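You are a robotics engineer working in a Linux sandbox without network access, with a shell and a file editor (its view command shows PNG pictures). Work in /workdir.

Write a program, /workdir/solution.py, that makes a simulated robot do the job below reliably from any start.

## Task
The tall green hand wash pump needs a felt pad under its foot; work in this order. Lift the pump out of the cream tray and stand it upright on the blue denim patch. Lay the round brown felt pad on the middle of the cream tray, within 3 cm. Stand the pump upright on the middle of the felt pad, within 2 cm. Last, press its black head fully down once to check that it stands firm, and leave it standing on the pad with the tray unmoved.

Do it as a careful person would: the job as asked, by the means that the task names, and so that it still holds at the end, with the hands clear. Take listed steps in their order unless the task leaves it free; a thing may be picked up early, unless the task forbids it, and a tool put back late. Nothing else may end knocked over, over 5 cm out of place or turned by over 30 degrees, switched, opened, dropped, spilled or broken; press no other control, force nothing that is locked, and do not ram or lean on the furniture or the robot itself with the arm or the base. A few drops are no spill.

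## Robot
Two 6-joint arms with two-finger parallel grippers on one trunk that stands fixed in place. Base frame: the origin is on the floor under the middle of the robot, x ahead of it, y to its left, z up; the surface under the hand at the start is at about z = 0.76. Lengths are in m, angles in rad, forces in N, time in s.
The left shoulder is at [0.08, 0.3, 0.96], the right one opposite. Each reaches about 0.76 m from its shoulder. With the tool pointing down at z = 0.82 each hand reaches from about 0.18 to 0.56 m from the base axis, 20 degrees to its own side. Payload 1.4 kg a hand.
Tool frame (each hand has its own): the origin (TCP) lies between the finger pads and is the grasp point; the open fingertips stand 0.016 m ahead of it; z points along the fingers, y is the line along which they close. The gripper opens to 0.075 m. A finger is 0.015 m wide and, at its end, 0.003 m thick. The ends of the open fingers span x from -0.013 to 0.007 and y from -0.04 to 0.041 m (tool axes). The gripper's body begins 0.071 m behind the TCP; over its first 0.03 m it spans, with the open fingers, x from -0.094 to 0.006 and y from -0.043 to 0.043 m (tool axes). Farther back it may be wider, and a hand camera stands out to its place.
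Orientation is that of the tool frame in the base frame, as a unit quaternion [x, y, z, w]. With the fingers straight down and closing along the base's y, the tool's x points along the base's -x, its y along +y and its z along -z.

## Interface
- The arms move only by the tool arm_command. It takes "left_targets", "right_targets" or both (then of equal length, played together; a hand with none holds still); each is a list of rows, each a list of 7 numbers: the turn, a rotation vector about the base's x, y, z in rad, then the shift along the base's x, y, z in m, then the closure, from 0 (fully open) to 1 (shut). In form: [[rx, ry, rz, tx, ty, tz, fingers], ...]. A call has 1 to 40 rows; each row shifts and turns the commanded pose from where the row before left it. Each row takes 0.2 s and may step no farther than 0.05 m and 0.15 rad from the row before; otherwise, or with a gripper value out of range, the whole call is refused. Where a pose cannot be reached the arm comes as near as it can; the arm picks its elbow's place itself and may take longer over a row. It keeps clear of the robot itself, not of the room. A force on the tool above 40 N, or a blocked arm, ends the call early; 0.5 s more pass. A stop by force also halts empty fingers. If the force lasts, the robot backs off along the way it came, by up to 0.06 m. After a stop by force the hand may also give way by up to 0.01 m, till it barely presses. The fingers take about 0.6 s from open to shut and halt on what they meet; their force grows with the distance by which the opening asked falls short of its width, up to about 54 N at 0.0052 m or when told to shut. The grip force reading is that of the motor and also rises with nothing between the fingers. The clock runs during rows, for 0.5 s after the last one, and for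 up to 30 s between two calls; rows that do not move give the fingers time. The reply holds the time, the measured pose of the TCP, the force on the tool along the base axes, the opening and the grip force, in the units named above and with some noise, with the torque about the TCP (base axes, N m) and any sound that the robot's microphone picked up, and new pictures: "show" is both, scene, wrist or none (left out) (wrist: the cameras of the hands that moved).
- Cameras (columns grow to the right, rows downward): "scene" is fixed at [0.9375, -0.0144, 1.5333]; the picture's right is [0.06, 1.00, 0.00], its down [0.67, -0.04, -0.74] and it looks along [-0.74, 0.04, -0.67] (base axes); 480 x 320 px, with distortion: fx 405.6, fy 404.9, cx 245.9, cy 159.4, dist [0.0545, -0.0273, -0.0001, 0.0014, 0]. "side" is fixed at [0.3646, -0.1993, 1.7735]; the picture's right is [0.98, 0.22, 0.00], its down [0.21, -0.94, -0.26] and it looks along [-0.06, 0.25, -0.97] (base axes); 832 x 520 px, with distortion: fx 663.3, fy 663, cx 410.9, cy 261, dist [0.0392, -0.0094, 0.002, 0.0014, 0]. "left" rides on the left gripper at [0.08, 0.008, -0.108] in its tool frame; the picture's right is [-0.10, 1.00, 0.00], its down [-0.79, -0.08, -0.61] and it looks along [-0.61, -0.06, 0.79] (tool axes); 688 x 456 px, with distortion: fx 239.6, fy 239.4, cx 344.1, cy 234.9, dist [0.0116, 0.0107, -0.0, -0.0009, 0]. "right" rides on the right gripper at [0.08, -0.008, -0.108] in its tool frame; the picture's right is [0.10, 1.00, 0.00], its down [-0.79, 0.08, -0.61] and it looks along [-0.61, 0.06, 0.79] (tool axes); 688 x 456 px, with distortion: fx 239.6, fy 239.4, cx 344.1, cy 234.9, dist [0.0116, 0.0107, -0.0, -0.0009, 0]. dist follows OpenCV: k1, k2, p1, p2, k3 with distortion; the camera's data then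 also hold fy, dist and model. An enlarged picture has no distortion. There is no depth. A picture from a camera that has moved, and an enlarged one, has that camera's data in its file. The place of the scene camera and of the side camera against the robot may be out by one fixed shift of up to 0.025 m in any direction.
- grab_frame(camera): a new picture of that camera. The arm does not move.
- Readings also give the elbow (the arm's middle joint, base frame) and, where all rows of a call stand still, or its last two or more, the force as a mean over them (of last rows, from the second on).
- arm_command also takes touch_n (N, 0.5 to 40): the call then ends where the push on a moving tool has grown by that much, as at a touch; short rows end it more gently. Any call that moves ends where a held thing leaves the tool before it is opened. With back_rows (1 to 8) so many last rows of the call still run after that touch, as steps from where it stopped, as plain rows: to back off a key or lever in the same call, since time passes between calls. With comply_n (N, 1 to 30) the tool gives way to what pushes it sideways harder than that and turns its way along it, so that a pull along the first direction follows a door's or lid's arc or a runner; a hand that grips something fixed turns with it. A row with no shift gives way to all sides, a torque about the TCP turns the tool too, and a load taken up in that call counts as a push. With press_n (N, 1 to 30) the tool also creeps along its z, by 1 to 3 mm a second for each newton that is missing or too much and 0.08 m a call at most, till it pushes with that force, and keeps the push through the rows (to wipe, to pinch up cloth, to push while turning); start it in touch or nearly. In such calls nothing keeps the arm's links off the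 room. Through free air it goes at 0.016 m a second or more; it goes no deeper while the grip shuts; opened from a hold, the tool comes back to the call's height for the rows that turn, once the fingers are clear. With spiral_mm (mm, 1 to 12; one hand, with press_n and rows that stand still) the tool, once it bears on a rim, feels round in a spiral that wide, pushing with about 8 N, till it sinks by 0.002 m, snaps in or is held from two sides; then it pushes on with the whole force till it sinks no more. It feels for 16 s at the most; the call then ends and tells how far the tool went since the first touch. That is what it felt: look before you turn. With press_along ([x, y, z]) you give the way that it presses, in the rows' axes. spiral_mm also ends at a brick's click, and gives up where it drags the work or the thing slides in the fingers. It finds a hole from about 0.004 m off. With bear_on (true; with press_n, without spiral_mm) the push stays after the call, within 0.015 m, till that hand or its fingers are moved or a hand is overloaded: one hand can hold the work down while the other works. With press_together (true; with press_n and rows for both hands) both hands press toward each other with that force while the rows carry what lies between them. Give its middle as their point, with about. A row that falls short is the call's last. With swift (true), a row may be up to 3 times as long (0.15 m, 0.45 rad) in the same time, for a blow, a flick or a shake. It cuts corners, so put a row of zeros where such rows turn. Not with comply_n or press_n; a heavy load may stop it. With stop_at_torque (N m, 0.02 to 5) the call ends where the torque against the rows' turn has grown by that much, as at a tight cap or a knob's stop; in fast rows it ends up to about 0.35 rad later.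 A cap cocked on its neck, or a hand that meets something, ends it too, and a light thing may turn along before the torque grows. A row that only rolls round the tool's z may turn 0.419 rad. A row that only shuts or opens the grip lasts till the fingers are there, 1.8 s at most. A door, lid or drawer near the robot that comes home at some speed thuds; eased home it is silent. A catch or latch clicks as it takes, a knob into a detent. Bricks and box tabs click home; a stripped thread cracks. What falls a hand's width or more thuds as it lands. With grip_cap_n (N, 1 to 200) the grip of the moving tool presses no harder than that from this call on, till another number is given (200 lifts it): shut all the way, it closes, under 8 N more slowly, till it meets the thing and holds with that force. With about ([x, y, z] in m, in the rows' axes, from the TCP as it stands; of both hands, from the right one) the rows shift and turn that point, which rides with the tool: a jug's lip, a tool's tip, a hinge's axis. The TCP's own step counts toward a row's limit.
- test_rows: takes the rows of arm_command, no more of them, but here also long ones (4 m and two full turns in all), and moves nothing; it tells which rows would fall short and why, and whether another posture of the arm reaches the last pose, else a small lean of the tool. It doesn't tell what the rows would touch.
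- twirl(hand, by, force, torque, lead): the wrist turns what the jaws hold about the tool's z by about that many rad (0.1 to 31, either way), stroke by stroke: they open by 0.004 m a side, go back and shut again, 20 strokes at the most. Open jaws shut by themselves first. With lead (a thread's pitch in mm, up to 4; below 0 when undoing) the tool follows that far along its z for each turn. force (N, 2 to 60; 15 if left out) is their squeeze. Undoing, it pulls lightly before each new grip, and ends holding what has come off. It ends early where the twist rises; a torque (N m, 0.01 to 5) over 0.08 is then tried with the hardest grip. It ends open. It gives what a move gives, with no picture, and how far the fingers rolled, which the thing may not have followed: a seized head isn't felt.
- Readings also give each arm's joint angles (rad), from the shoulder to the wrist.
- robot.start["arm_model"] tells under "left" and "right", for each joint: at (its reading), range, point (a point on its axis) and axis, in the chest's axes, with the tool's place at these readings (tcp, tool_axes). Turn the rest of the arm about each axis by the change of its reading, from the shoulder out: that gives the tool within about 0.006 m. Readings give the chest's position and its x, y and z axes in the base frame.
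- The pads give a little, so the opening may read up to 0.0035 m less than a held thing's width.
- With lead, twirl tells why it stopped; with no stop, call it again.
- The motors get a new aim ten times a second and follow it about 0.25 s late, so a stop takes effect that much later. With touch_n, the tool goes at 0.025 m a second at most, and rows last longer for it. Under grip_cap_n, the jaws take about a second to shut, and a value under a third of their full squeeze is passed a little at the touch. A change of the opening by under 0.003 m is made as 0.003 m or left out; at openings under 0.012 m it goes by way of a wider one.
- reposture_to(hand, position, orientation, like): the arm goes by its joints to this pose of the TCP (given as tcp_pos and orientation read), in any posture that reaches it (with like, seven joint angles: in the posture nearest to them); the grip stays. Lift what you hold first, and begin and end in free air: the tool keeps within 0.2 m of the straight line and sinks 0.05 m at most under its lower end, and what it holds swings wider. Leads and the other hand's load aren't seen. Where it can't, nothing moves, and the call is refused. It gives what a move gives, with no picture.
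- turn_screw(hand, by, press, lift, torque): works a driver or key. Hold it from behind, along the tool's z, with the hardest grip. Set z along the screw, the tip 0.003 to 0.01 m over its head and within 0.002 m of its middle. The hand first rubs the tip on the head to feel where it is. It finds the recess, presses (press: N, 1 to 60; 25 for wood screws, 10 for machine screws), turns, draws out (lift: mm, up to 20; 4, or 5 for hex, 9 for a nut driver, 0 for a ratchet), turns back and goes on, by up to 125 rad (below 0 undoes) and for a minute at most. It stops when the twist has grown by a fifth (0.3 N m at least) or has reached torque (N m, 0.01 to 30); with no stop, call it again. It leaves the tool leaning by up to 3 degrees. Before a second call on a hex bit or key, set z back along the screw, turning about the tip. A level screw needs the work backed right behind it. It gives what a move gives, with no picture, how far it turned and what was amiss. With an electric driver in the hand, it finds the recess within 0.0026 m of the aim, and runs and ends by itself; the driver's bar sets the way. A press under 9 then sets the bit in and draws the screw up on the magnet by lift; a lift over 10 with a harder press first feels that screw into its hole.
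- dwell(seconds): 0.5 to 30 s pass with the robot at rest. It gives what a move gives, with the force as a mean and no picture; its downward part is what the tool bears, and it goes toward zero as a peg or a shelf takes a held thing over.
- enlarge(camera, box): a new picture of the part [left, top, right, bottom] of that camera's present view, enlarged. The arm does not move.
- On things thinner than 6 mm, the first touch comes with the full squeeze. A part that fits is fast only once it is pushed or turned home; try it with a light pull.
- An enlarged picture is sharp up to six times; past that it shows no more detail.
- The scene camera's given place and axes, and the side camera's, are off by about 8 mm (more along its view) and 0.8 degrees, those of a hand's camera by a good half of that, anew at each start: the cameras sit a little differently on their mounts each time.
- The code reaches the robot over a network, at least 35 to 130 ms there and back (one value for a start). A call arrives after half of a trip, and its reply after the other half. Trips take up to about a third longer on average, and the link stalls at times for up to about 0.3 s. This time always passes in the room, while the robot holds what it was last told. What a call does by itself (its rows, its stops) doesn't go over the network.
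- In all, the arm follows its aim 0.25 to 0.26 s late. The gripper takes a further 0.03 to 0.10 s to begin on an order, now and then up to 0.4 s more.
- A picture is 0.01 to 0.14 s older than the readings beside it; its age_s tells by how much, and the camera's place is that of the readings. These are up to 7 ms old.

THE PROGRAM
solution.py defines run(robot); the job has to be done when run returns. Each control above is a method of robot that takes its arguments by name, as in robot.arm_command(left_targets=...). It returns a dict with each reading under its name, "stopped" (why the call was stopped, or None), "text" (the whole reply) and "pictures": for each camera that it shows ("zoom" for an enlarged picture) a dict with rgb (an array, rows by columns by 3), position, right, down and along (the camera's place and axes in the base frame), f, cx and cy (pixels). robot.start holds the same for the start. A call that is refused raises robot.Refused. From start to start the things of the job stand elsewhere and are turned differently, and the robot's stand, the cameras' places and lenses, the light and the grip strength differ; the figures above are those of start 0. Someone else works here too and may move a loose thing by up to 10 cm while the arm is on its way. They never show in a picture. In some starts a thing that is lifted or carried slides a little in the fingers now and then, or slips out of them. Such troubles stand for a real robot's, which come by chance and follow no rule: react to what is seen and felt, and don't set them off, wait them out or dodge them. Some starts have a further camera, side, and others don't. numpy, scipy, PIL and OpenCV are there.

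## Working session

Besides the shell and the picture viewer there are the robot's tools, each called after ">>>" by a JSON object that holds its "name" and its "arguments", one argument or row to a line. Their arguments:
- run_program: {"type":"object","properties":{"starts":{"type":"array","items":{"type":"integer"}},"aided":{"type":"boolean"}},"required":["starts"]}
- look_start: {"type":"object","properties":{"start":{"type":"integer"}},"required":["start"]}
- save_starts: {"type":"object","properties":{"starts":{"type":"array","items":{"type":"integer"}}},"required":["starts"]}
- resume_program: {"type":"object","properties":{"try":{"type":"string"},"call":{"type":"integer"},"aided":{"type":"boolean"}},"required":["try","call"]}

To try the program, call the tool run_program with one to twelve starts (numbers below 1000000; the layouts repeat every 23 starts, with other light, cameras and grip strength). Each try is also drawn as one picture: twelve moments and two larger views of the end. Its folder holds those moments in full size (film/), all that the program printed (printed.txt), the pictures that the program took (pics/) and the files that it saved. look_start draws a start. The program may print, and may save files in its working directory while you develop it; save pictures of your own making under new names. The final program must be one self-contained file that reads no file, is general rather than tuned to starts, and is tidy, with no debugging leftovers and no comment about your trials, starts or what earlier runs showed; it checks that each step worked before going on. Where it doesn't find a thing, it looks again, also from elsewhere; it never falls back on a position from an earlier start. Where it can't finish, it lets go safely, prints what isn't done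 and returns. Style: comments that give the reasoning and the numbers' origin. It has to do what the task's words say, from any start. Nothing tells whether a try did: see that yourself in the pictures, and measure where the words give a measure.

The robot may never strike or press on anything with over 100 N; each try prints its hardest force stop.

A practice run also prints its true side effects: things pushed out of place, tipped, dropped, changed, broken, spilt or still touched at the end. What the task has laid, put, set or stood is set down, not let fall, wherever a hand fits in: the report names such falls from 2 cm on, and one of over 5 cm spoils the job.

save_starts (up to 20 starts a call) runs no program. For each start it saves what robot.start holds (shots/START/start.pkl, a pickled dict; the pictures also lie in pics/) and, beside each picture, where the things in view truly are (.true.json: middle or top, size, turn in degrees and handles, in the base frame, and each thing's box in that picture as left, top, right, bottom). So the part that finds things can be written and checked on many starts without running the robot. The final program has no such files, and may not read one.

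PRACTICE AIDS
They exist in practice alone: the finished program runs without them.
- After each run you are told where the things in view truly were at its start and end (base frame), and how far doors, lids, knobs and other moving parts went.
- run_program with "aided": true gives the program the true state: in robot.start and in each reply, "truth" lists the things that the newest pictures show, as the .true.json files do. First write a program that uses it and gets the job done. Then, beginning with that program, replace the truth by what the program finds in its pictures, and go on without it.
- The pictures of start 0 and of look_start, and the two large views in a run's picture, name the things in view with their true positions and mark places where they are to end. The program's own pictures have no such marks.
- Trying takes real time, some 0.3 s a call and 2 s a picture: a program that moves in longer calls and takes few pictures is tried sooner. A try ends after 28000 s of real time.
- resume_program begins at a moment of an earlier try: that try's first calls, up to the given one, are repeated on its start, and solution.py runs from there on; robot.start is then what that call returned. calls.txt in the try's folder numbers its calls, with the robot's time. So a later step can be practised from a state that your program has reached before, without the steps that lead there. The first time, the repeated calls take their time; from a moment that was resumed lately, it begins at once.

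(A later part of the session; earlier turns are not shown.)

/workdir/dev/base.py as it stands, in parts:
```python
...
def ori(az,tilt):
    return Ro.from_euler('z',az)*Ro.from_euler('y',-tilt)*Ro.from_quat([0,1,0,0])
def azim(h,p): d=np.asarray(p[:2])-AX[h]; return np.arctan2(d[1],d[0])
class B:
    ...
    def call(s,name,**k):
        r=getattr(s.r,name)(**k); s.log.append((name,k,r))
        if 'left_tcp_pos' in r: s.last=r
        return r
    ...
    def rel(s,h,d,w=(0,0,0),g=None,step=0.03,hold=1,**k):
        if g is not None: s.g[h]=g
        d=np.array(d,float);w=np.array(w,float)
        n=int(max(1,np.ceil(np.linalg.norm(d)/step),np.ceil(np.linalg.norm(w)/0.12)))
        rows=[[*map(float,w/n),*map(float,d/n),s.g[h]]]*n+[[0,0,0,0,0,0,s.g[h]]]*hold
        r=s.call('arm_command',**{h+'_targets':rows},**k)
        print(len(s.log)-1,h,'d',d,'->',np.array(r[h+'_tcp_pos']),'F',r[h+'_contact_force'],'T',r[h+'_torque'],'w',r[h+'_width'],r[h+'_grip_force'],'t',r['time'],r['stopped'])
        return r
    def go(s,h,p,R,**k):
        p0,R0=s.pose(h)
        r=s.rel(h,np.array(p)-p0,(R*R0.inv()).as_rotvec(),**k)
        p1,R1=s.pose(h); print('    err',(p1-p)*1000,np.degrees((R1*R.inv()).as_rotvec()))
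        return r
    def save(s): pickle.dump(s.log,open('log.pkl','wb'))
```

```bash
cd /workdir; cat > dev/ex2.py <<'E'
def run(robot):
    b=B(robot)
    try:
        th={t['name']:t for t in robot.start['truth']}
        P=np.array(th['guest tray']['centre']);P[2]=0.764; D=np.array(th['denim patch']['centre']); pad=np.array(th['felt pad']['centre'])
        def zoom(cam,X,half):
            c=b.call('grab_frame',camera=cam)['pictures'][cam]
            Y=np.array([c['right'],c['down'],c['along']])@(X-c['position']);u=Y[:2]/Y[2]*c['f']+[c['cx'],c['cy']]
            H,W=c['rgb'].shape[:2]
            b.call('enlarge',camera=cam,box=[int(max(0,u[0]-half*1.5)),int(max(0,u[1]-half)),int(min(W,u[0]+half*1.5)),int(min(H,u[1]+half))])
        for h,s in(('right',-1),('left',1)):
            b.rel(h,[-0.03,0,0.1])
            b.go(h,[0.36,s*0.2,1.02],ori(-s*0.35,0),show='wrist')
        h='right'
        az=azim(h,P); u=np.array([np.cos(az),np.sin(az),0]);Z=np.array([0,0,1.])
        b.go(h,P-0.14*u+Z*0.24,ori(az,np.radians(10)),show='wrist')
        b.go(h,P-0.14*u+Z*0.18,ori(az,np.radians(35)),show='wrist')
        b.go(h,P-0.12*u+Z*0.14,ori(az,np.radians(60)),show='wrist')
        zoom(h,P+Z*0.15,50); zoom(h,P+Z*0.02,50)
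        b.go(h,P-0.06*u+Z*0.115,ori(az,np.radians(60)),show='wrist')
        h='left'
        az2=azim(h,P); u2=np.array([np.cos(az2),np.sin(az2),0])
        b.go(h,P-0.14*u2+Z*0.22,ori(az2,np.radians(10)),show='wrist')
        b.go(h,P-0.14*u2+Z*0.14,ori(az2-0.3,np.radians(40)),show='wrist')
        zoom(h,P-0.08*u+Z*0.13,70)
        zoom('side',P-0.08*u+Z*0.13,70)
        b.go(h,[0.36,0.25,1.0],ori(0,0))
        h='right'
        b.go(h,P-0.14*u+Z*0.14,ori(az,np.radians(60)))
        az=azim(h,D); u=np.array([np.cos(az),np.sin(az),0])
        b.go(h,D-0.08*u+Z*0.16,ori(az,np.radians(60)),show='wrist')
        b.go(h,D+Z*0.13,ori(az,np.radians(60)),show='wrist')
        h='left'
        az=azim(h,pad); u=np.array([np.cos(az),np.sin(az),0])
        b.go(h,pad+Z*0.12,ori(az,np.radians(20)),g=0.4,show='wrist')
        b.go(h,pad+Z*0.07,ori(az,np.radians(20)),show='wrist')
    finally: b.save()
E
cat dev/base.py dev/ex2.py > solution.py
```

```text
(no output)
```

>>> {"name": "run_program", "arguments": {
  "starts": [0,1,8,13,17,22],
  "aided": true
}}

```text
start 0: the program ran to its end; ended at 27 s after 24 calls; force stops 0; side effects: none; picture: runs/004_start0/film.png
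truly, at the start (base frame, m): hand wash pump middle [0.435, 0.05, 0.84], turned 90.0 degrees; denim patch middle [0.432, -0.218, 0.763], its own corners [[0.519, -0.27, 0.763], [0.505, -0.153, 0.765], [0.348, -0.168, 0.763], [0.362, -0.285, 0.763]], 100% lying open; felt pad middle [0.432, 0.267, 0.762], turned -151.0 degrees; guest tray middle [0.435, 0.05, 0.777], turned 90.0 degrees; hand wash pump head middle [0.442, 0.05, 0.939], slid to -0.0 (shut 0.0, open 0.013); red wool cake middle [0.406, 0.4, 0.79], turned -90.0 degrees; sewing machine sew key middle [0.586, -0.398, 0.925], slid to -0.0 (shut 0.0, open 0.002); sewing machine foot lifter middle [0.626, -0.353, 0.943], turned to 40.0 degrees (shut 0.0, open 40.0); wool winder crank middle [0.479, 0.56, 0.829], turned to 0.0 degrees (shut 0.0, open 180.0); wool winder spindle middle [0.536, 0.56, 0.873], turned to 0.0 degrees (shut 0.0, open 90.0); white bobbin middle [0.686, -0.22, 0.766], turned 90.0 degrees; blue thread spool middle [0.666, -0.14, 0.781], turned 90.0 degrees; sewing machine middle [0.626, -0.53, 0.899], turned -90.0 degrees; button press ram middle [0.701, 0.129, 0.937], slid to 0.0 (shut 0.0, open 0.076); brass thimble middle [0.626, -0.06, 0.771], turned 90.0 degrees; bare steel bobbin middle [0.736, -0.26, 0.766], turned 90.0 degrees
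truly, at the end (base frame, m): hand wash pump middle [0.435, 0.05, 0.84], turned 90.0 degrees; denim patch middle [0.432, -0.218, 0.763], its own corners [[0.519, -0.27, 0.763], [0.505, -0.153, 0.765], [0.348, -0.168, 0.763], [0.362, -0.285, 0.763]], 100% lying open; felt pad middle [0.432, 0.267, 0.762], turned -151.0 degrees; guest tray middle [0.435, 0.05, 0.777], turned 90.0 degrees; hand wash pump head middle [0.442, 0.05, 0.939], slid to -0.0 (shut 0.0, open 0.013); red wool cake middle [0.406, 0.4, 0.79], turned -90.0 degrees; sewing machine sew key middle [0.586, -0.398, 0.925], slid to -0.0 (shut 0.0, open 0.002); sewing machine foot lifter middle [0.626, -0.353, 0.943], turned to 40.0 degrees (shut 0.0, open 40.0); sewing machine needle bar middle [0.614, -0.398, 0.88], slid to 0.0003 (shut 0.0, open 0.015); sewing machine presser foot middle [0.628, -0.398, 0.852], slid to 0.016 (shut 0.0, open 0.016); blue thread spool middle [0.666, -0.14, 0.781], turned 90.0 degrees; brass thimble middle [0.626, -0.06, 0.771], turned 90.0 degrees; white bobbin middle [0.686, -0.22, 0.766], turned 90.0 degrees; wool winder crank middle [0.479, 0.56, 0.829], turned to 0.0 degrees (shut 0.0, open 180.0); wool winder spindle middle [0.536, 0.56, 0.873], turned to 0.0 degrees (shut 0.0, open 90.0); button press ram middle [0.701, 0.129, 0.937], slid to 0.0 (shut 0.0, open 0.076)
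truly, parts that move: hand wash pump head slides from 0 (shut) to 13 (open) mm: -0 at the start, -0 to -0 on the way, -0 at the end; sewing machine sew key slides from 0 (shut) to 2 (open) mm: -0 at the start, -0 to -0 on the way, -0 at the end; sewing machine foot lifter turns from 0 (shut) to 40 (open) degrees: 40 at the start, 40 to 40 on the way, 40 at the end; wool winder crank turns from 0 (shut) to 180 (open) degrees: 0 at the start, 0 to 0 on the way, 0 at the end; wool winder spindle turns from 0 (shut) to 90 (open) degrees: 0 at the start, 0 to 0 on the way, 0 at the end; button press ram slides from 0 (shut) to 76 (open) mm: 0 at the start, 0 to 0 on the way, 0 at the end; button press lever turns from 0 (shut) to 66 (open) degrees: 0 at the start, 0 to 0 on the way, 0 at the end; sewing machine needle bar slides from 0 (shut) to 15 (open) mm: 0.3 at the start, 0.3 to 0.3 on the way, 0.3 at the end
-0.03  0.    0.1 ] -> [0.3674 0.2973 0.9797] F [0.4, 0.3, -2.0] T [0.01, -0.05, -0.01] w 0.075 0.1 t 4.7 None
4 left d [-0.0074 -0.0973  0.0403] -> [0.3577 0.2007 1.0241] F [-2.3, 0.7, -1.0] T [-0.03, 0.0, -0.03] w 0.075 0.0 t 6.2 None
    err [-2.3  0.7  4.1] [-0.5979 -1.4071  0.2433]
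5 right d [-0.0259  0.1538 -0.0195] -> [ 0.3332 -0.0482  1.0075] F [-2.9, -4.9, -2.5] T [0.02, 0.02, -0.01] w 0.075 0.1 t 8.2 None
    err [ 0.5477 -2.6754  3.5   ] [-0.8308  0.5442  0.0447]
6 right d [-0.0005  0.0027 -0.0635] -> [ 0.3363 -0.0436  0.94  ] F [3.6, 3.3, 1.8] T [-0.01, 0.03, -0.05] w 0.075 0.1 t 9.8 None
    err [ 3.6477  1.9246 -4.    ] [-0.5945  0.1164 -0.0021]
7 right d [ 0.011   0.0117 -0.036 ] -> [ 0.3471 -0.0305  0.9104] F [0.1, 0.4, 1.9] T [-0.02, -0.01, -0.07] w 0.075 0.1 t 11.3 None
    err [-0.1734  1.3782  6.4   ] [ 0.5665 -0.9013  0.041 ]
12 right d [ 0.044   0.0396 -0.0314] -> [0.387  0.0069 0.8751] F [-4.1, -2.7, 0.9] T [0.03, -0.03, -0.02] w 0.075 0.0 t 12.9 None
    err [-4.1367 -2.1609 -3.9   ] [-0.2106  0.0603  0.2184]
13 left d [-0.0393 -0.0729 -0.0401] -> [0.3206 0.1278 0.9839] F [0.1, 1.2, -1.9] T [-0.08, 0.02, -0.1] w 0.075 0.1 t 14.5 None
    err [ 2.087  0.142 -0.1  ] [ 0.6053  1.0648 -0.1344]
14 left d [-0.0021 -0.0001 -0.0799] -> [0.3183 0.127  0.905 ] F [2.6, -1.5, 1.8] T [0.02, 0.03, 0.1] w 0.075 0.0 t 16.4 None
    err [-0.213 -0.658  1.   ] [-0.015  -0.1108  0.2316]
19 left d [0.0417 0.123  0.095 ] -> [0.3591 0.2485 1.0019] F [-4.6, 0.4, -1.9] T [-0.02, -0.02, -0.02] w 0.075 0.0 t 19.4 None
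    err [-0.9 -1.5  1.9] [-0.2292 -0.6875 -0.6875]
20 right d [-0.0548 -0.0523  0.0287] -> [ 0.3364 -0.0426  0.9035] F [1.4, 2.1, -0.2] T [0.02, 0.0, -0.02] w 0.075 0.1 t 20.8 None
    err [ 3.7477  2.9246 -0.5   ] [-0.0677  0.01    0.0129]
21 right d [ 0.0175 -0.1926  0.0195] -> [ 0.3546 -0.2359  0.9249] F [2.1, 2.5, 0.9] T [-0.03, -0.05, -0.04] w 0.075 0.1 t 22.9 None
    err [ 0.7245 -0.679   1.9   ] [ 0.2712 -0.3754  0.0336]
22 right d [ 0.0774  0.0179 -0.0319] -> [ 0.4271 -0.2192  0.8894] F [-2.9, -0.3, 0.5] T [0.02, 0.02, 0.01] w 0.075 0.1 t 24.3 None
    err [-4.9 -1.2 -3.6] [0.0402 0.686  0.2268]
23 left d [ 0.0727  0.0184 -0.12  ] -> [0.435  0.2674 0.8854] F [-0.9, 0.3, 1.9] T [0.0, 0.07, 0.06] w 0.045 0.1 t 26.1 None
    err [3.  0.4 3.4] [-0.1589 -0.2746  0.6224]
24 left d [-0.003  -0.0004 -0.0534] -> [0.4334 0.2678 0.8326] F [0.4, -0.9, 2.1] T [0.02, 0.06, 0.08] w 0.045 0.1 t 27.2 None
    err [1.4 0.8 0.6] [ 0.083  -0.0595 -0.0357]

start 1: the program ran to its end; ended at 29 s after 24 calls; force stops 0; side effects: none; picture: runs/004_start1/film.png
truly, at the start (base frame, m): hand wash pump middle [0.535, 0.05, 0.84], turned 90.0 degrees; denim patch middle [0.532, -0.218, 0.763], its own corners [[0.619, -0.27, 0.763], [0.605, -0.153, 0.765], [0.448, -0.168, 0.763], [0.462, -0.285, 0.763]], 100% lying open; felt pad middle [0.481, 0.289, 0.762], turned -124.0 degrees; guest tray middle [0.535, 0.05, 0.777], turned 90.0 degrees; hand wash pump head middle [0.542, 0.05, 0.939], slid to -0.0 (shut 0.0, open 0.013); red wool cake middle [0.506, 0.4, 0.79], turned -90.0 degrees; sewing machine sew key middle [0.686, -0.398, 0.925], slid to -0.0 (shut 0.0, open 0.002); wool winder crank middle [0.579, 0.56, 0.829], turned to 0.0 degrees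 (shut 0.0, open 180.0); sewing machine needle bar middle [0.714, -0.398, 0.88], slid to 0.0003 (shut 0.0, open 0.015); sewing machine foot lifter middle [0.726, -0.353, 0.943], turned to 40.0 degrees (shut 0.0, open 40.0); sewing machine presser foot middle [0.728, -0.398, 0.852], slid to 0.016 (shut 0.0, open 0.016); wool winder spindle middle [0.636, 0.56, 0.873], turned to 0.0 degrees (shut 0.0, open 90.0); sewing machine middle [0.726, -0.53, 0.899], turned -90.0 degrees; white bobbin middle [0.786, -0.22, 0.766], turned 90.0 degrees; blue thread spool middle [0.766, -0.14, 0.781], turned 90.0 degrees; brass thimble middle [0.726, -0.06, 0.771], turned 90.0 degrees
truly, at the end (base frame, m): hand wash pump middle [0.535, 0.05, 0.84], turned 90.0 degrees; denim patch middle [0.532, -0.218, 0.763], its own corners [[0.619, -0.27, 0.763], [0.605, -0.153, 0.765], [0.448, -0.168, 0.763], [0.462, -0.285, 0.763]], 100% lying open; felt pad middle [0.481, 0.289, 0.762], turned -124.0 degrees; guest tray middle [0.535, 0.05, 0.777], turned 90.0 degrees; hand wash pump head middle [0.542, 0.05, 0.939], slid to -0.0 (shut 0.0, open 0.013); red wool cake middle [0.506, 0.4, 0.79], turned -90.0 degrees; sewing machine sew key middle [0.686, -0.398, 0.925], slid to -0.0 (shut 0.0, open 0.002); sewing machine foot lifter middle [0.726, -0.353, 0.943], turned to 40.0 degrees (shut 0.0, open 40.0); sewing machine needle bar middle [0.714, -0.398, 0.88], slid to 0.0003 (shut 0.0, open 0.015); sewing machine presser foot middle [0.728, -0.398, 0.852], slid to 0.016 (shut 0.0, open 0.016); blue thread spool middle [0.766, -0.14, 0.781], turned 90.0 degrees; brass thimble middle [0.726, -0.06, 0.771], turned 90.0 degrees; white bobbin middle [0.786, -0.22, 0.766], turned 90.0 degrees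; wool winder crank middle [0.579, 0.56, 0.829], turned to 0.0 degrees (shut 0.0, open 180.0); wool winder spindle middle [0.636, 0.56, 0.873], turned to 0.0 degrees (shut 0.0, open 90.0); bare steel bobbin middle [0.836, -0.26, 0.766], turned 90.0 degrees
truly, parts that move: hand wash pump head slides from 0 (shut) to 13 (open) mm: -0 at the start, -0 to -0 on the way, -0 at the end; sewing machine sew key slides from 0 (shut) to 2 (open) mm: -0 at the start, -0 to -0 on the way, -0 at the end; wool winder crank turns from 0 (shut) to 180 (open) degrees: 0 at the start, 0 to 0 on the way, 0 at the end; sewing machine needle bar slides from 0 (shut) to 15 (open) mm: 0.3 at the start, 0.3 to 0.3 on the way, 0.3 at the end; sewing machine foot lifter turns from 0 (shut) to 40 (open) degrees: 40 at the start, 40 to 40 on the way, 40 at the end; sewing machine presser foot slides from 0 (shut) to 16 (open) mm: 16 at the start, 16 to 16 on the way, 16 at the end; wool winder spindle turns from 0 (shut) to 90 (open) degrees: 0 at the start, 0 to 0 on the way, 0 at the end; button press lever turns from 0 (shut) to 66 (open) degrees: 0 at the start, 0 to 0 on the way, 0 at the end
 ] -> [0.3678 0.3001 0.9807] F [0.0, -0.3, -1.6] T [-0.02, 0.01, -0.01] w 0.075 0.0 t 4.8 None
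4 left d [-0.0078 -0.1001  0.0393] -> [0.3621 0.1984 1.0225] F [-0.1, 0.9, -0.7] T [-0.05, 0.0, 0.05] w 0.075 0.0 t 6.4 None
    err [ 2.1 -1.6  2.5] [-0.9035 -1.8188  0.3562]
5 right d [ 0.0595  0.1722 -0.0189] -> [ 0.4115 -0.0793  1.0086] F [-6.0, -4.0, -5.4] T [0.22, -0.37, 0.01] w 0.075 0.2 t 8.3 None
    err [-10.7922 -46.2521   4.6   ] [ 0.3959 -0.0018 -4.7966]
6 right d [ 0.0108  0.0463 -0.0646] -> [ 0.4136 -0.0388  0.9377] F [2.5, 1.1, 0.8] T [0.0, 0.03, -0.02] w 0.075 0.0 t 9.9 None
    err [-8.6922 -5.7521 -6.3   ] [-2.3938  3.3355 -0.2153]
7 right d [ 0.0248  0.0176 -0.0337] -> [ 0.4402 -0.019   0.9154] F [1.0, 1.3, 1.7] T [0.0, 0.02, 0.0] w 0.075 0.2 t 11.7 None
    err [ 1.8067  2.1839 11.4   ] [ 0.7514 -1.2471 -0.1397]
12 right d [ 0.0465  0.0334 -0.0364] -> [0.4837 0.0125 0.8763] F [-4.4, -3.1, 2.0] T [0.04, -0.01, -0.1] w 0.075 0.1 t 13.6 None
    err [-2.9966 -1.9081 -2.7   ] [-0.1339  0.0771  0.1572]
13 left d [ 0.0491 -0.0833 -0.0384] -> [0.4094 0.1201 0.9881] F [-3.5, 2.1, -1.9] T [0.02, 0.01, -0.03] w 0.075 0.0 t 15.3 None
    err [-1.7114  4.8955  4.1   ] [ 0.5967  0.8639 -0.4427]
14 left d [ 0.0017 -0.0049 -0.0841] -> [0.4108 0.1118 0.8985] F [6.1, -2.2, 0.8] T [0.01, 0.12, 0.01] w 0.075 0.0 t 17.3 None
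    err [-0.3114 -3.4045 -5.5   ] [0.5601 0.6288 0.5151]
19 left d [-0.0508  0.1382  0.1015] -> [0.3598 0.2499 1.0046] F [-5.2, -0.3, -3.0] T [-0.04, -0.02, -0.05] w 0.075 0.0 t 20.4 None
    err [-0.2 -0.1  4.6] [-0.3438 -0.8021 -0.9167]
20 right d [-0.0617 -0.0456  0.0275] -> [ 0.4232 -0.0313  0.8975] F [2.5, 3.2, 1.0] T [-0.04, 0.03, 0.0] w 0.075 0.1 t 21.8 None
    err [ 0.9078  1.7479 -6.5   ] [-0.6652  0.8748  0.1439]
21 right d [ 0.03   -0.2004  0.0255] -> [ 0.4523 -0.2307  0.9249] F [1.2, 0.8, -0.1] T [-0.01, -0.03, 0.0] w 0.075 0.0 t 24.0 None
    err [-0.8806  0.9932  1.9   ] [-0.1107 -0.3981  0.2623]
22 right d [ 0.0797  0.0127 -0.0319] -> [ 0.5283 -0.2196  0.8938] F [-4.6, 0.2, 0.8] T [-0.02, -0.01, 0.01] w 0.075 0.0 t 25.5 None
    err [-3.7 -1.6  0.8] [ 0.0471 -0.2274 -0.0379]
23 left d [ 0.121   0.0391 -0.1227] -> [0.4836 0.2897 0.8881] F [-0.1, -1.0, 1.7] T [-0.01, 0.01, 0.07] w 0.0449 0.0 t 27.5 None
    err [2.6 0.7 6.1] [ 0.1128 -0.5087  0.8196]
24 left d [-0.0026 -0.0007 -0.0561] -> [0.4825 0.2889 0.8312] F [-2.1, -0.2, 2.3] T [-0.04, 0.05, 0.05] w 0.0449 0.0 t 28.8 None
    err [ 1.5 -0.1 -0.8] [-0.1201 -0.0343  0.196 ]

start 8: the program ran to its end; ended at 27 s after 24 calls; force stops 0; side effects: none; picture: runs/004_start8/film.png
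truly, at the start (base frame, m): hand wash pump middle [0.485, 0.1, 0.84], turned 90.0 degrees; denim patch middle [0.482, -0.168, 0.763], its own corners [[0.569, -0.22, 0.763], [0.555, -0.103, 0.765], [0.398, -0.118, 0.763], [0.412, -0.235, 0.763]], 100% lying open; felt pad middle [0.441, 0.301, 0.762], turned 150.0 degrees; guest tray middle [0.485, 0.1, 0.777], turned 90.0 degrees; hand wash pump head middle [0.492, 0.1, 0.939], slid to -0.0 (shut 0.0, open 0.013); red wool cake middle [0.456, 0.45, 0.79], turned -90.0 degrees; sewing machine needle bar middle [0.664, -0.348, 0.88], slid to 0.0003 (shut 0.0, open 0.015); sewing machine foot lifter middle [0.676, -0.303, 0.943], turned to 40.0 degrees (shut 0.0, open 40.0); sewing machine presser foot middle [0.678, -0.348, 0.852], slid to 0.016 (shut 0.0, open 0.016); wool winder crank middle [0.529, 0.61, 0.829], turned to 0.0 degrees (shut 0.0, open 180.0); sewing machine middle [0.676, -0.48, 0.899], turned -90.0 degrees; wool winder spindle middle [0.586, 0.61, 0.873], turned to 0.0 degrees (shut 0.0, open 90.0); button press lever middle [0.679, 0.148, 1.082], turned to 0.0 degrees (shut 0.0, open 66.0); button press ram middle [0.751, 0.179, 0.937], slid to 0.0 (shut 0.0, open 0.076); white thread spool middle [0.676, -0.49, 1.049], turned 90.0 degrees; white bobbin middle [0.736, -0.17, 0.766], turned 90.0 degrees
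truly, at the end (base frame, m): hand wash pump middle [0.485, 0.1, 0.84], turned 90.0 degrees; denim patch middle [0.482, -0.168, 0.763], its own corners [[0.569, -0.22, 0.763], [0.555, -0.103, 0.765], [0.398, -0.118, 0.763], [0.412, -0.235, 0.763]], 100% lying open; felt pad middle [0.441, 0.301, 0.762], turned 150.0 degrees; guest tray middle [0.485, 0.1, 0.777], turned 90.0 degrees; hand wash pump head middle [0.492, 0.1, 0.939], slid to -0.0 (shut 0.0, open 0.013); red wool cake middle [0.456, 0.45, 0.79], turned -90.0 degrees; sewing machine sew key middle [0.636, -0.348, 0.925], slid to -0.0 (shut 0.0, open 0.002); sewing machine foot lifter middle [0.676, -0.303, 0.943], turned to 40.0 degrees (shut 0.0, open 40.0); sewing machine needle bar middle [0.664, -0.348, 0.88], slid to 0.0003 (shut 0.0, open 0.015); sewing machine presser foot middle [0.678, -0.348, 0.852], slid to 0.016 (shut 0.0, open 0.016); blue thread spool middle [0.716, -0.09, 0.781], turned 90.0 degrees; brass thimble middle [0.676, -0.01, 0.771], turned 90.0 degrees; white bobbin middle [0.736, -0.17, 0.766], turned 90.0 degrees; wool winder crank middle [0.529, 0.61, 0.829], turned to 0.0 degrees (shut 0.0, open 180.0); wool winder spindle middle [0.586, 0.61, 0.873], turned to 0.0 degrees (shut 0.0, open 90.0); bare steel bobbin middle [0.786, -0.21, 0.766], turned 90.0 degrees
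truly, parts that move: hand wash pump head slides from 0 (shut) to 13 (open) mm: -0 at the start, -0 to -0 on the way, -0 at the end; sewing machine needle bar slides from 0 (shut) to 15 (open) mm: 0.3 at the start, 0.3 to 0.3 on the way, 0.3 at the end; sewing machine foot lifter turns from 0 (shut) to 40 (open) degrees: 40 at the start, 40 to 40 on the way, 40 at the end; sewing machine presser foot slides from 0 (shut) to 16 (open) mm: 16 at the start, 16 to 16 on the way, 16 at the end; wool winder crank turns from 0 (shut) to 180 (open) degrees: 0 at the start, 0 to 0 on the way, 0 at the end; wool winder spindle turns from 0 (shut) to 90 (open) degrees: 0 at the start, 0 to 0 on the way, 0 at the end; button press lever turns from 0 (shut) to 66 (open) degrees: 0 at the start, 0 to 0 on the way, 0 at the end; button press ram slides from 0 (shut) to 76 (open) mm: 0 at the start, 0 to 0 on the way, 0 at the end
1 ] -> [0.3679 0.3019 0.982 ] F [0.0, 0.0, -3.0] T [-0.01, -0.03, -0.03] w 0.0749 0.0 t 4.5 None
4 left d [-0.0079 -0.1019  0.038 ] -> [0.3655 0.199  1.0232] F [-5.2, 1.1, -2.5] T [-0.12, -0.22, 0.02] w 0.0749 0.1 t 6.1 None
    err [ 5.5 -1.   3.2] [-1.256  -3.1537  0.5821]
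5 right d [ 0.0224  0.2113 -0.0184] -> [ 0.3788 -0.0311  1.0091] F [5.9, 3.5, 3.8] T [0.01, 0.09, 0.07] w 0.0749 0.0 t 8.1 None
    err [ -4.252  -35.1489   5.1   ] [-0.339   1.123  -4.2079]
6 right d [ 0.0043  0.0351 -0.0651] -> [0.384  0.0054 0.9385] F [3.8, 3.3, 0.5] T [0.02, 0.09, -0.01] w 0.0749 0.1 t 9.6 None
    err [ 0.948   1.3511 -5.5   ] [-0.525   0.5325 -0.1794]
7 right d [ 0.0136  0.0124 -0.0345] -> [0.3975 0.0177 0.9096] F [3.6, 2.2, 1.0] T [-0.07, 0.09, 0.07] w 0.0749 0.0 t 11.2 None
    err [-0.116  -0.0562  5.6   ] [ 0.2408 -0.9234 -0.0991]
12 right d [ 0.0438  0.0412 -0.0306] -> [0.4382 0.0572 0.8787] F [-2.3, -0.5, 1.7] T [-0.06, 0.05, -0.11] w 0.0749 0.1 t 12.9 None
    err [-3.108  -1.6781 -0.3   ] [-0.3006  0.131   0.0926]
13 left d [-0.0074 -0.0394 -0.0393] -> [0.3546 0.1611 0.9817] F [6.6, -1.8, 3.3] T [-0.02, 0.05, -0.08] w 0.0749 0.0 t 14.1 None
    err [-3.7254  1.4884 -2.3   ] [ 1.3735  2.8757 -0.2538]
14 left d [ 0.0037 -0.0015 -0.0777] -> [0.3571 0.1601 0.9047] F [4.2, -3.2, 0.5] T [0.09, 0.06, -0.01] w 0.0749 0.1 t 16.0 None
    err [-1.2254  0.4884  0.7   ] [ 0.1105 -0.0195  0.2706]
19 left d [0.0029 0.0899 0.0953] -> [0.3595 0.2482 1.0029] F [-4.8, -0.2, -2.3] T [-0.02, 0.02, -0.02] w 0.0749 0.1 t 18.9 None
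    err [-0.5 -1.8  2.9] [-0.2292 -1.0313 -0.6875]
20 right d [-0.0553 -0.0534  0.0252] -> [0.3855 0.0069 0.902 ] F [3.7, 2.5, -0.8] T [-0.02, -0.05, 0.0] w 0.0749 0.1 t 20.2 None
    err [ 2.448   2.8511 -2.    ] [0.1769 0.0453 0.0622]
21 right d [ 0.0201 -0.1988  0.021 ] -> [ 0.4078 -0.1894  0.9245] F [4.0, 1.6, 1.3] T [-0.03, -0.04, -0.04] w 0.0749 0.0 t 22.4 None
    err [2.152  2.4826 1.5   ] [ 0.2829 -0.1943 -0.087 ]
22 right d [ 0.0742  0.0214 -0.0315] -> [ 0.4735 -0.1719  0.8897] F [-3.5, -0.6, 1.1] T [0.01, 0.06, -0.03] w 0.0749 0.1 t 23.8 None
    err [-8.5 -3.9 -3.3] [-0.2727  0.8139 -0.3193]
23 left d [ 0.0813  0.0527 -0.121 ] -> [0.4417 0.3028 0.8878] F [0.1, 0.3, 1.8] T [-0.02, 0.01, 0.07] w 0.0448 0.0 t 25.8 None
    err [0.7 1.8 5.8] [ 0.0137 -0.2816  0.434 ]
24 left d [-0.0007 -0.0018 -0.0558] -> [0.4423 0.3021 0.8318] F [-1.3, 0.0, 1.1] T [0.04, 0.02, 0.04] w 0.0448 0.0 t 27.0 None
    err [ 1.3  1.1 -0.2] [-0.0397 -0.0359  0.0753]

start 13: the program ran to its end; ended at 27 s after 24 calls; force stops 0; side effects: none; picture: runs/004_start13/film.png
truly, at the start (base frame, m): hand wash pump middle [0.435, 0.0, 0.84], turned 90.0 degrees; denim patch middle [0.432, -0.268, 0.763], its own corners [[0.519, -0.32, 0.763], [0.505, -0.203, 0.765], [0.348, -0.218, 0.763], [0.362, -0.335, 0.763]], 100% lying open; felt pad middle [0.36, 0.152, 0.762], turned 84.0 degrees; guest tray middle [0.435, 0.0, 0.777], turned 90.0 degrees; hand wash pump head middle [0.442, 0.0, 0.939], slid to -0.0 (shut 0.0, open 0.013); red wool cake middle [0.406, 0.35, 0.79], turned -90.0 degrees; wool winder crank middle [0.479, 0.51, 0.829], turned to 0.0 degrees (shut 0.0, open 180.0); sewing machine sew key middle [0.586, -0.448, 0.925], slid to -0.0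 (shut 0.0, open 0.002); wool winder spindle middle [0.536, 0.51, 0.873], turned to 0.0 degrees (shut 0.0, open 90.0); sewing machine foot lifter middle [0.626, -0.403, 0.943], turned to 40.0 degrees (shut 0.0, open 40.0); sewing machine needle bar middle [0.614, -0.448, 0.88], slid to 0.0003 (shut 0.0, open 0.015); sewing machine presser foot middle [0.628, -0.448, 0.852], slid to 0.016 (shut 0.0, open 0.016); blue thread spool middle [0.666, -0.19, 0.781], turned 90.0 degrees; white bobbin middle [0.686, -0.27, 0.766], turned 90.0 degrees; brass thimble middle [0.626, -0.11, 0.771], turned 90.0 degrees; bare steel bobbin middle [0.736, -0.31, 0.766], turned 90.0 degrees
truly, at the end (base frame, m): hand wash pump middle [0.435, 0.0, 0.84], turned 90.0 degrees; denim patch middle [0.432, -0.268, 0.763], its own corners [[0.519, -0.32, 0.763], [0.505, -0.203, 0.765], [0.348, -0.218, 0.763], [0.362, -0.335, 0.763]], 100% lying open; felt pad middle [0.36, 0.152, 0.762], turned 84.0 degrees; guest tray middle [0.435, 0.0, 0.777], turned 90.0 degrees; hand wash pump head middle [0.442, 0.0, 0.939], slid to -0.0 (shut 0.0, open 0.013); red wool cake middle [0.406, 0.35, 0.79], turned -90.0 degrees; sewing machine sew key middle [0.586, -0.448, 0.925], slid to -0.0 (shut 0.0, open 0.002); sewing machine foot lifter middle [0.626, -0.403, 0.943], turned to 40.0 degrees (shut 0.0, open 40.0); sewing machine needle bar middle [0.614, -0.448, 0.88], slid to 0.0003 (shut 0.0, open 0.015); sewing machine presser foot middle [0.628, -0.448, 0.852], slid to 0.016 (shut 0.0, open 0.016); blue thread spool middle [0.666, -0.19, 0.781], turned 90.0 degrees; brass thimble middle [0.626, -0.11, 0.771], turned 90.0 degrees; white bobbin middle [0.686, -0.27, 0.766], turned 90.0 degrees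; bare steel bobbin middle [0.736, -0.31, 0.766], turned 90.0 degrees; button press ram middle [0.701, 0.079, 0.937], slid to 0.0 (shut 0.0, open 0.076); wool winder crank middle [0.479, 0.51, 0.829], turned to 0.0 degrees (shut 0.0, open 180.0)
truly, parts that move: hand wash pump head slides from 0 (shut) to 13 (open) mm: -0 at the start, -0 to -0 on the way, -0 at the end; wool winder crank turns from 0 (shut) to 180 (open) degrees: 0 at the start, 0 to 0 on the way, 0 at the end; sewing machine sew key slides from 0 (shut) to 2 (open) mm: -0 at the start, -0 to -0 on the way, -0 at the end; wool winder spindle turns from 0 (shut) to 90 (open) degrees: 0 at the start, 0 to 0 on the way, 0 at the end; sewing machine foot lifter turns from 0 (shut) to 40 (open) degrees: 40 at the start, 40 to 40 on the way, 40 at the end; sewing machine needle bar slides from 0 (shut) to 15 (open) mm: 0.3 at the start, 0.3 to 0.3 on the way, 0.3 at the end; sewing machine presser foot slides from 0 (shut) to 16 (open) mm: 16 at the start, 16 to 16 on the way, 16 at the end; button press ram slides from 0 (shut) to 76 (open) mm: 0 at the start, 0 to 0 on the way, 0 at the end
  0.    0.1 ] -> [0.367  0.2988 0.9802] F [0.9, -0.6, -0.2] T [0.01, -0.02, -0.06] w 0.075 0.0 t 4.5 None
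4 left d [-0.007  -0.0988  0.0398] -> [0.3586 0.2017 1.0242] F [-4.0, 1.0, -2.5] T [-0.03, -0.02, 0.05] w 0.075 0.2 t 6.1 None
    err [-1.4  1.7  4.2] [-0.7706 -1.7257  0.2433]
5 right d [-0.0382  0.1168 -0.0193] -> [ 0.3226 -0.0892  1.    ] F [3.0, 1.6, 1.6] T [0.03, 0.03, 0.01] w 0.075 0.0 t 7.8 None
    err [-3.0784 -1.7427 -4.    ] [-1.2401  1.0453  0.4353]
6 right d [ 0.0031  0.0017 -0.056 ] -> [ 0.3265 -0.0879  0.9466] F [2.3, 3.0, 1.6] T [-0.05, 0.06, -0.06] w 0.075 0.1 t 9.4 None
    err [ 0.8216 -0.4427  2.6   ] [-0.1065 -0.0276 -0.2644]
7 right d [ 0.0148  0.0129 -0.0426] -> [ 0.3423 -0.0741  0.9079] F [0.3, -0.4, 2.1] T [-0.03, 0.05, -0.04] w 0.075 0.0 t 11.0 None
    err [1.0043 0.8634 3.9   ] [ 0.3981 -0.8716 -0.0331]
12 right d [ 0.0458  0.0366 -0.0289] -> [ 0.3842 -0.0412  0.8758] F [-2.3, -2.3, 0.9] T [-0.01, -0.01, 0.02] w 0.075 0.0 t 12.6 None
    err [-3.9479 -3.7183 -3.2   ] [-0.2879  0.138   0.0525]
13 left d [-0.0331 -0.114  -0.0401] -> [0.3271 0.0856 0.9866] F [2.7, -1.2, 0.9] T [0.01, 0.08, 0.01] w 0.075 0.0 t 14.3 None
    err [ 1.4216 -1.8573  2.6   ] [ 0.706   0.9917 -0.1434]
14 left d [-0.0014  0.0019 -0.0826] -> [0.3265 0.0872 0.9026] F [1.7, -1.4, -0.1] T [0.04, 0.02, 0.06] w 0.075 0.1 t 16.4 None
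    err [ 0.8216 -0.2573 -1.4   ] [-0.0378 -0.1677  0.306 ]
19 left d [0.0335 0.1628 0.0974] -> [0.3549 0.2509 1.001 ] F [-5.1, 0.4, -3.3] T [-0.03, -0.04, -0.01] w 0.075 0.1 t 19.4 None
    err [-5.1  0.9  1. ] [-0.4584 -0.3438 -0.5729]
20 right d [-0.0587 -0.0466  0.0287] -> [ 0.3295 -0.0847  0.9041] F [2.3, 3.7, -1.5] T [-0.01, -0.07, 0.02] w 0.075 0.0 t 20.7 None
    err [3.8216 2.7573 0.1   ] [ 0.0922  0.0003 -0.0318]
21 right d [ 0.0228 -0.1902  0.0189] -> [ 0.3502 -0.2751  0.9204] F [1.7, 0.3, -1.3] T [0.01, -0.04, -0.02] w 0.075 0.1 t 22.9 None
    err [-2.0944 -0.2436 -2.6   ] [-0.0091  0.3534  0.1151]
22 right d [ 0.0818  0.0071 -0.0274] -> [ 0.4297 -0.2689  0.8948] F [-4.3, 0.8, 0.8] T [0.01, 0.0, -0.03] w 0.075 0.1 t 24.2 None
    err [-2.3 -0.9  1.8] [ 0.0658 -0.056   0.0171]
23 left d [ 0.0049 -0.099  -0.119 ] -> [0.3642 0.1527 0.8838] F [1.5, -0.4, 1.3] T [0.0, 0.04, -0.02] w 0.0451 0.0 t 26.2 None
    err [4.2 0.7 1.8] [0.3052 0.0968 0.7375]
24 left d [-0.0042 -0.0007 -0.0518] -> [0.3609 0.1524 0.8347] F [0.6, 0.0, 1.6] T [0.05, 0.03, 0.05] w 0.0451 0.0 t 27.4 None
    err [0.9 0.4 2.7] [-0.0756 -0.571  -0.0297]

start 17: the program ran to its end; ended at 27 s after 24 calls; force stops 0; side effects: none; picture: runs/004_start17/film.png
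truly, at the start (base frame, m): hand wash pump middle [0.435, 0.05, 0.84], turned 90.0 degrees; denim patch middle [0.432, -0.218, 0.763], its own corners [[0.519, -0.27, 0.763], [0.505, -0.153, 0.765], [0.348, -0.168, 0.763], [0.362, -0.285, 0.763]], 100% lying open; felt pad middle [0.381, 0.285, 0.762], turned 72.0 degrees; guest tray middle [0.435, 0.05, 0.777], turned 90.0 degrees; hand wash pump head middle [0.442, 0.05, 0.939], slid to -0.0 (shut 0.0, open 0.013); red wool cake middle [0.406, 0.4, 0.79], turned -90.0 degrees; sewing machine sew key middle [0.586, -0.398, 0.925], slid to -0.0 (shut 0.0, open 0.002); sewing machine foot lifter middle [0.626, -0.353, 0.943], turned to 40.0 degrees (shut 0.0, open 40.0); sewing machine presser foot middle [0.628, -0.398, 0.852], slid to 0.016 (shut 0.0, open 0.016); wool winder crank middle [0.479, 0.56, 0.829], turned to 0.0 degrees (shut 0.0, open 180.0); wool winder spindle middle [0.536, 0.56, 0.873], turned to 0.0 degrees (shut 0.0, open 90.0); white bobbin middle [0.686, -0.22, 0.766], turned 90.0 degrees; blue thread spool middle [0.666, -0.14, 0.781], turned 90.0 degrees; sewing machine middle [0.626, -0.53, 0.899], turned -90.0 degrees; brass thimble middle [0.626, -0.06, 0.771], turned 90.0 degrees; button press ram middle [0.701, 0.129, 0.937], slid to 0.0 (shut 0.0, open 0.076)
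truly, at the end (base frame, m): hand wash pump middle [0.435, 0.05, 0.84], turned 90.0 degrees; denim patch middle [0.432, -0.218, 0.763], its own corners [[0.519, -0.27, 0.763], [0.505, -0.153, 0.765], [0.348, -0.168, 0.763], [0.362, -0.285, 0.763]], 100% lying open; felt pad middle [0.381, 0.285, 0.762], turned 72.0 degrees; guest tray middle [0.435, 0.05, 0.777], turned 90.0 degrees; hand wash pump head middle [0.442, 0.05, 0.939], slid to -0.0 (shut 0.0, open 0.013); red wool cake middle [0.406, 0.4, 0.79], turned -90.0 degrees; sewing machine sew key middle [0.586, -0.398, 0.925], slid to -0.0 (shut 0.0, open 0.002); sewing machine foot lifter middle [0.626, -0.353, 0.943], turned to 40.0 degrees (shut 0.0, open 40.0); sewing machine needle bar middle [0.614, -0.398, 0.88], slid to 0.0003 (shut 0.0, open 0.015); sewing machine presser foot middle [0.628, -0.398, 0.852], slid to 0.016 (shut 0.0, open 0.016); blue thread spool middle [0.666, -0.14, 0.781], turned 90.0 degrees; brass thimble middle [0.626, -0.06, 0.771], turned 90.0 degrees; white bobbin middle [0.686, -0.22, 0.766], turned 90.0 degrees; wool winder crank middle [0.479, 0.56, 0.829], turned to 0.0 degrees (shut 0.0, open 180.0); wool winder spindle middle [0.536, 0.56, 0.873], turned to 0.0 degrees (shut 0.0, open 90.0); bare steel bobbin middle [0.736, -0.26, 0.766], turned 90.0 degrees
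truly, parts that move: hand wash pump head slides from 0 (shut) to 13 (open) mm: -0 at the start, -0 to -0 on the way, -0 at the end; sewing machine sew key slides from 0 (shut) to 2 (open) mm: -0 at the start, -0 to -0 on the way, -0 at the end; sewing machine foot lifter turns from 0 (shut) to 40 (open) degrees: 40 at the start, 40 to 40 on the way, 40 at the end; sewing machine presser foot slides from 0 (shut) to 16 (open) mm: 16 at the start, 16 to 16 on the way, 16 at the end; wool winder crank turns from 0 (shut) to 180 (open) degrees: 0 at the start, 0 to 0 on the way, 0 at the end; wool winder spindle turns from 0 (shut) to 90 (open) degrees: 0 at the start, 0 to 0 on the way, 0 at the end; button press ram slides from 0 (shut) to 76 (open) mm: 0 at the start, 0 to 0 on the way, 0 at the end; button press lever turns from 0 (shut) to 66 (open) degrees: 0 at the start, 0 to 0 on the way, 0 at the end
0.1 ] -> [0.367  0.2965 0.9789] F [0.1, 0.7, -2.3] T [0.02, -0.06, -0.03] w 0.0749 0.0 t 4.5 None
4 left d [-0.007  -0.0965  0.0411] -> [0.3596 0.2067 1.0236] F [-3.7, 1.4, -2.4] T [-0.06, -0.03, 0.0] w 0.0749 0.1 t 5.8 None
    err [-0.4  6.7  3.6] [-1.0296 -1.2147  1.7506]
5 right d [-0.0391  0.1547 -0.0174] -> [ 0.318  -0.0527  1.0055] F [-2.8, -3.7, -1.8] T [0.03, 0.05, 0.0] w 0.0749 0.0 t 7.8 None
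    err [-14.6523  -7.1754   1.5   ] [-2.4467  2.7499  0.0957]
6 right d [ 0.0147  0.0072 -0.0615] -> [ 0.3372 -0.0411  0.9406] F [2.3, 2.8, 0.5] T [-0.03, 0.04, -0.05] w 0.0749 0.2 t 9.6 None
    err [ 4.5477  4.4246 -3.4   ] [-0.7578 -0.0655 -0.0788]
7 right d [ 0.0101  0.0092 -0.0366] -> [ 0.3481 -0.0315  0.9111] F [-0.7, 0.2, 2.4] T [-0.08, 0.02, -0.03] w 0.0749 0.1 t 11.1 None
    err [0.8266 0.3782 7.1   ] [ 0.4622 -0.835   0.3921]
12 right d [ 0.043   0.0406 -0.0321] -> [0.3879 0.0039 0.8735] F [-2.4, -4.0, 0.8] T [-0.03, 0.03, 0.07] w 0.0749 0.1 t 12.7 None
    err [-3.2367 -5.1609 -5.5   ] [-0.0718  0.1766 -0.0948]
13 left d [-0.0413 -0.0788 -0.0397] -> [0.3179 0.127  0.9807] F [2.2, -0.5, 1.3] T [-0.03, 0.1, -0.04] w 0.0749 0.1 t 14.3 None
    err [-0.613 -0.658 -3.3  ] [ 0.9258  0.8381 -0.4638]
14 left d [ 0.0006  0.0007 -0.0767] -> [0.3192 0.1288 0.9056] F [2.0, -2.1, 1.1] T [0.05, 0.05, 0.05] w 0.0749 0.1 t 16.3 None
    err [0.687 1.142 1.6  ] [-0.314  -0.2831  0.8148]
19 left d [0.0408 0.1212 0.0944] -> [0.3577 0.248  1.0009] F [-3.3, -0.8, -1.8] T [-0.03, -0.03, -0.04] w 0.0749 0.1 t 19.3 None
    err [-2.3 -2.   0.9] [-0.5729 -0.4584 -0.8021]
20 right d [-0.0554 -0.0498  0.0302] -> [ 0.3355 -0.0405  0.9044] F [2.5, 2.8, -0.8] T [0.05, -0.01, -0.02] w 0.0749 0.0 t 20.6 None
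    err [2.8477 5.0246 0.4   ] [ 0.1676 -0.0039 -0.1395]
21 right d [ 0.0184 -0.1947  0.0186] -> [ 0.3542 -0.2368  0.9222] F [0.7, 2.2, -1.3] T [0.05, -0.04, -0.05] w 0.0749 0.1 t 22.8 None
    err [ 0.3245 -1.579  -0.8   ] [0.1835 0.2871 0.2866]
22 right d [ 0.0778  0.0188 -0.0292] -> [ 0.4287 -0.2205  0.8949] F [-3.3, -1.3, 0.1] T [0.0, -0.07, 0.07] w 0.0749 0.0 t 24.1 None
    err [-3.3 -2.5  1.9] [ 0.1262 -0.4908  0.0691]
23 left d [ 0.0231  0.0369 -0.119 ] -> [0.3847 0.2854 0.8793] F [3.5, -0.4, 0.4] T [-0.02, 0.05, 0.03] w 0.0449 0.0 t 25.9 None
    err [ 3.7  0.4 -2.7] [0.1876 0.6567 0.3794]
24 left d [-0.0037 -0.0004 -0.0473] -> [0.3815 0.2854 0.8372] F [0.7, -1.1, 2.1] T [-0.04, 0.02, -0.01] w 0.0449 0.2 t 27.1 None
    err [0.5 0.4 5.2] [ 0.0167 -0.9793  0.4711]

start 22: the program ran to its end; ended at 29 s after 24 calls; force stops 0; side effects: none; picture: runs/004_start22/film.png
truly, at the start (base frame, m): hand wash pump middle [0.485, 0.0, 0.84], turned 90.0 degrees; denim patch middle [0.482, -0.268, 0.763], its own corners [[0.569, -0.32, 0.763], [0.555, -0.203, 0.765], [0.398, -0.218, 0.763], [0.412, -0.335, 0.763]], 100% lying open; felt pad middle [0.555, 0.179, 0.762], turned -127.0 degrees; guest tray middle [0.485, 0.0, 0.777], turned 90.0 degrees; hand wash pump head middle [0.492, 0.0, 0.939], slid to -0.0 (shut 0.0, open 0.013); red wool cake middle [0.456, 0.35, 0.79], turned -90.0 degrees; wool winder crank middle [0.529, 0.51, 0.829], turned to 0.0 degrees (shut 0.0, open 180.0); sewing machine sew key middle [0.636, -0.448, 0.925], slid to -0.0 (shut 0.0, open 0.002); wool winder spindle middle [0.586, 0.51, 0.873], turned to 0.0 degrees (shut 0.0, open 90.0); sewing machine foot lifter middle [0.676, -0.403, 0.943],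 turned to 40.0 degrees (shut 0.0, open 40.0); sewing machine needle bar middle [0.664, -0.448, 0.88], slid to 0.0003 (shut 0.0, open 0.015); sewing machine presser foot middle [0.678, -0.448, 0.852], slid to 0.016 (shut 0.0, open 0.016); blue thread spool middle [0.716, -0.19, 0.781], turned 90.0 degrees; brass thimble middle [0.676, -0.11, 0.771], turned 90.0 degrees; white bobbin middle [0.736, -0.27, 0.766], turned 90.0 degrees; bare steel bobbin middle [0.786, -0.31, 0.766], turned 90.0 degrees
truly, at the end (base frame, m): hand wash pump middle [0.485, 0.0, 0.84], turned 90.0 degrees; denim patch middle [0.482, -0.268, 0.763], its own corners [[0.569, -0.32, 0.763], [0.555, -0.203, 0.765], [0.398, -0.218, 0.763], [0.412, -0.335, 0.763]], 100% lying open; felt pad middle [0.555, 0.179, 0.762], turned -127.0 degrees; guest tray middle [0.485, 0.0, 0.777], turned 90.0 degrees; hand wash pump head middle [0.492, 0.0, 0.939], slid to -0.0 (shut 0.0, open 0.013); red wool cake middle [0.456, 0.35, 0.79], turned -90.0 degrees; sewing machine sew key middle [0.636, -0.448, 0.925], slid to -0.0 (shut 0.0, open 0.002); sewing machine foot lifter middle [0.676, -0.403, 0.943], turned to 40.0 degrees (shut 0.0, open 40.0); button press ram middle [0.751, 0.079, 0.937], slid to 0.0 (shut 0.0, open 0.076); sewing machine needle bar middle [0.664, -0.448, 0.88], slid to 0.0003 (shut 0.0, open 0.015); sewing machine presser foot middle [0.678, -0.448, 0.852], slid to 0.016 (shut 0.0, open 0.016); blue thread spool middle [0.716, -0.19, 0.781], turned 90.0 degrees; brass thimble middle [0.676, -0.11, 0.771], turned 90.0 degrees; white bobbin middle [0.736, -0.27, 0.766], turned 90.0 degrees; button press lever middle [0.679, 0.048, 1.082], turned to 0.0 degrees (shut 0.0, open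 66.0); bare steel bobbin middle [0.786, -0.31, 0.766], turned 90.0 degrees
truly, parts that move: hand wash pump head slides from 0 (shut) to 13 (open) mm: -0 at the start, -0 to -0 on the way, -0 at the end; wool winder crank turns from 0 (shut) to 180 (open) degrees: 0 at the start, 0 to 0 on the way, 0 at the end; sewing machine sew key slides from 0 (shut) to 2 (open) mm: -0 at the start, -0 to -0 on the way, -0 at the end; wool winder spindle turns from 0 (shut) to 90 (open) degrees: 0 at the start, 0 to 0 on the way, 0 at the end; sewing machine foot lifter turns from 0 (shut) to 40 (open) degrees: 40 at the start, 40 to 40 on the way, 40 at the end; sewing machine needle bar slides from 0 (shut) to 15 (open) mm: 0.3 at the start, 0.3 to 0.3 on the way, 0.3 at the end; sewing machine presser foot slides from 0 (shut) to 16 (open) mm: 16 at the start, 16 to 16 on the way, 16 at the end; button press ram slides from 0 (shut) to 76 (open) mm: 0 at the start, 0 to 0 on the way, 0 at the end
-> [0.3681 0.2963 0.9801] F [0.5, 0.9, -1.6] T [-0.02, -0.07, 0.0] w 0.0751 0.0 t 4.9 None
4 left d [-0.0081 -0.0963  0.0399] -> [0.359  0.2072 1.023 ] F [-6.7, 3.4, -5.6] T [-0.03, -0.02, 0.02] w 0.0751 0.1 t 6.3 None
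    err [-1.   7.2  3. ] [-0.6511 -1.0489  1.7507]
5 right d [ 0.0109  0.1208 -0.0192] -> [ 0.3712 -0.0811  1.0079] F [-3.8, -4.1, -1.9] T [0.05, 0.04, 0.01] w 0.0751 0.0 t 8.1 None
    err [ 0.5755 -0.3644  3.9   ] [-0.5744  0.4197  0.3966]
6 right d [-0.0006  0.0004 -0.0639] -> [ 0.3753 -0.078   0.9401] F [3.1, 2.4, 0.7] T [-0.02, 0.04, -0.04] w 0.0751 0.1 t 9.7 None
    err [ 4.6755  2.7356 -3.9   ] [-0.8004  0.1958 -0.0357]
7 right d [ 0.0117  0.0088 -0.0361] -> [ 0.3874 -0.0682  0.911 ] F [-1.3, 1.1, 3.9] T [-0.09, 0.09, -0.03] w 0.0751 0.0 t 11.3 None
    err [0.4361 1.002  7.    ] [ 0.7474 -0.8028  0.2648]
12 right d [ 0.0486  0.0336 -0.032 ] -> [ 0.4325 -0.0379  0.8753] F [-3.7, -2.7, 1.7] T [-0.06, -0.02, 0.02] w 0.0751 0.1 t 13.2 None
    err [-3.4819 -3.299  -3.7   ] [-0.1693  0.3076 -0.1641]
13 left d [ 0.0112 -0.1264 -0.0392] -> [0.3722 0.0818 0.9847] F [-1.1, 1.9, 0.1] T [-0.04, 0.09, -0.02] w 0.0751 0.0 t 15.1 None
    err [1.5755 1.0644 0.7   ] [ 0.4865  0.2082 -0.1731]
14 left d [-0.0016 -0.0011 -0.0807] -> [0.3687 0.0774 0.899 ] F [2.3, -2.6, 0.1] T [0.04, 0.03, 0.05] w 0.0751 0.0 t 17.1 None
    err [-1.9245 -3.3356 -5.    ] [0.4144 0.3427 0.0861]
19 left d [-0.0087  0.1726  0.101 ] -> [0.3571 0.2507 1.0052] F [-4.0, 0.7, -2.3] T [-0.02, -0.03, -0.05] w 0.0751 0.0 t 20.4 None
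    err [-2.9  0.7  5.2] [-0.4583 -1.0313 -0.8021]
20 right d [-0.0622 -0.043   0.0285] -> [ 0.3737 -0.0775  0.9033] F [2.4, 2.1, -1.5] T [0.04, -0.04, 0.02] w 0.0751 0.0 t 21.8 None
    err [ 3.0755  3.2356 -0.7   ] [ 0.0327 -0.0009 -0.1314]
21 right d [ 0.0285 -0.1965  0.0197] -> [ 0.4006 -0.2776  0.9177] F [0.3, 1.0, -1.7] T [-0.02, -0.01, 0.01] w 0.0751 0.0 t 24.0 None
    err [-1.629 -3.551 -5.3  ] [0.0556 0.6118 0.3413]
22 right d [ 0.0814  0.0096 -0.0247] -> [ 0.4813 -0.2679  0.8967] F [-5.1, -1.2, 0.8] T [-0.01, -0.01, 0.03] w 0.0751 0.0 t 25.4 None
    err [-0.7  0.1  3.7] [ 0.0067 -0.3145  0.0283]
23 left d [ 0.1976 -0.0718 -0.1233] -> [0.5566 0.1818 0.8837] F [-7.2, 1.9, -1.3] T [-0.05, 0.07, 0.01] w 0.0451 0.0 t 28.0 None
    err [1.6 2.8 1.7] [-0.2108  0.0963  1.1058]
24 left d [-0.0016 -0.0028 -0.0517] -> [0.5577 0.1795 0.8349] F [0.4, 0.4, 1.9] T [0.0, 0.07, 0.02] w 0.0451 0.0 t 29.2 None
    err [2.7 0.5 2.9] [-0.0918 -0.4128  0.08  ]
```

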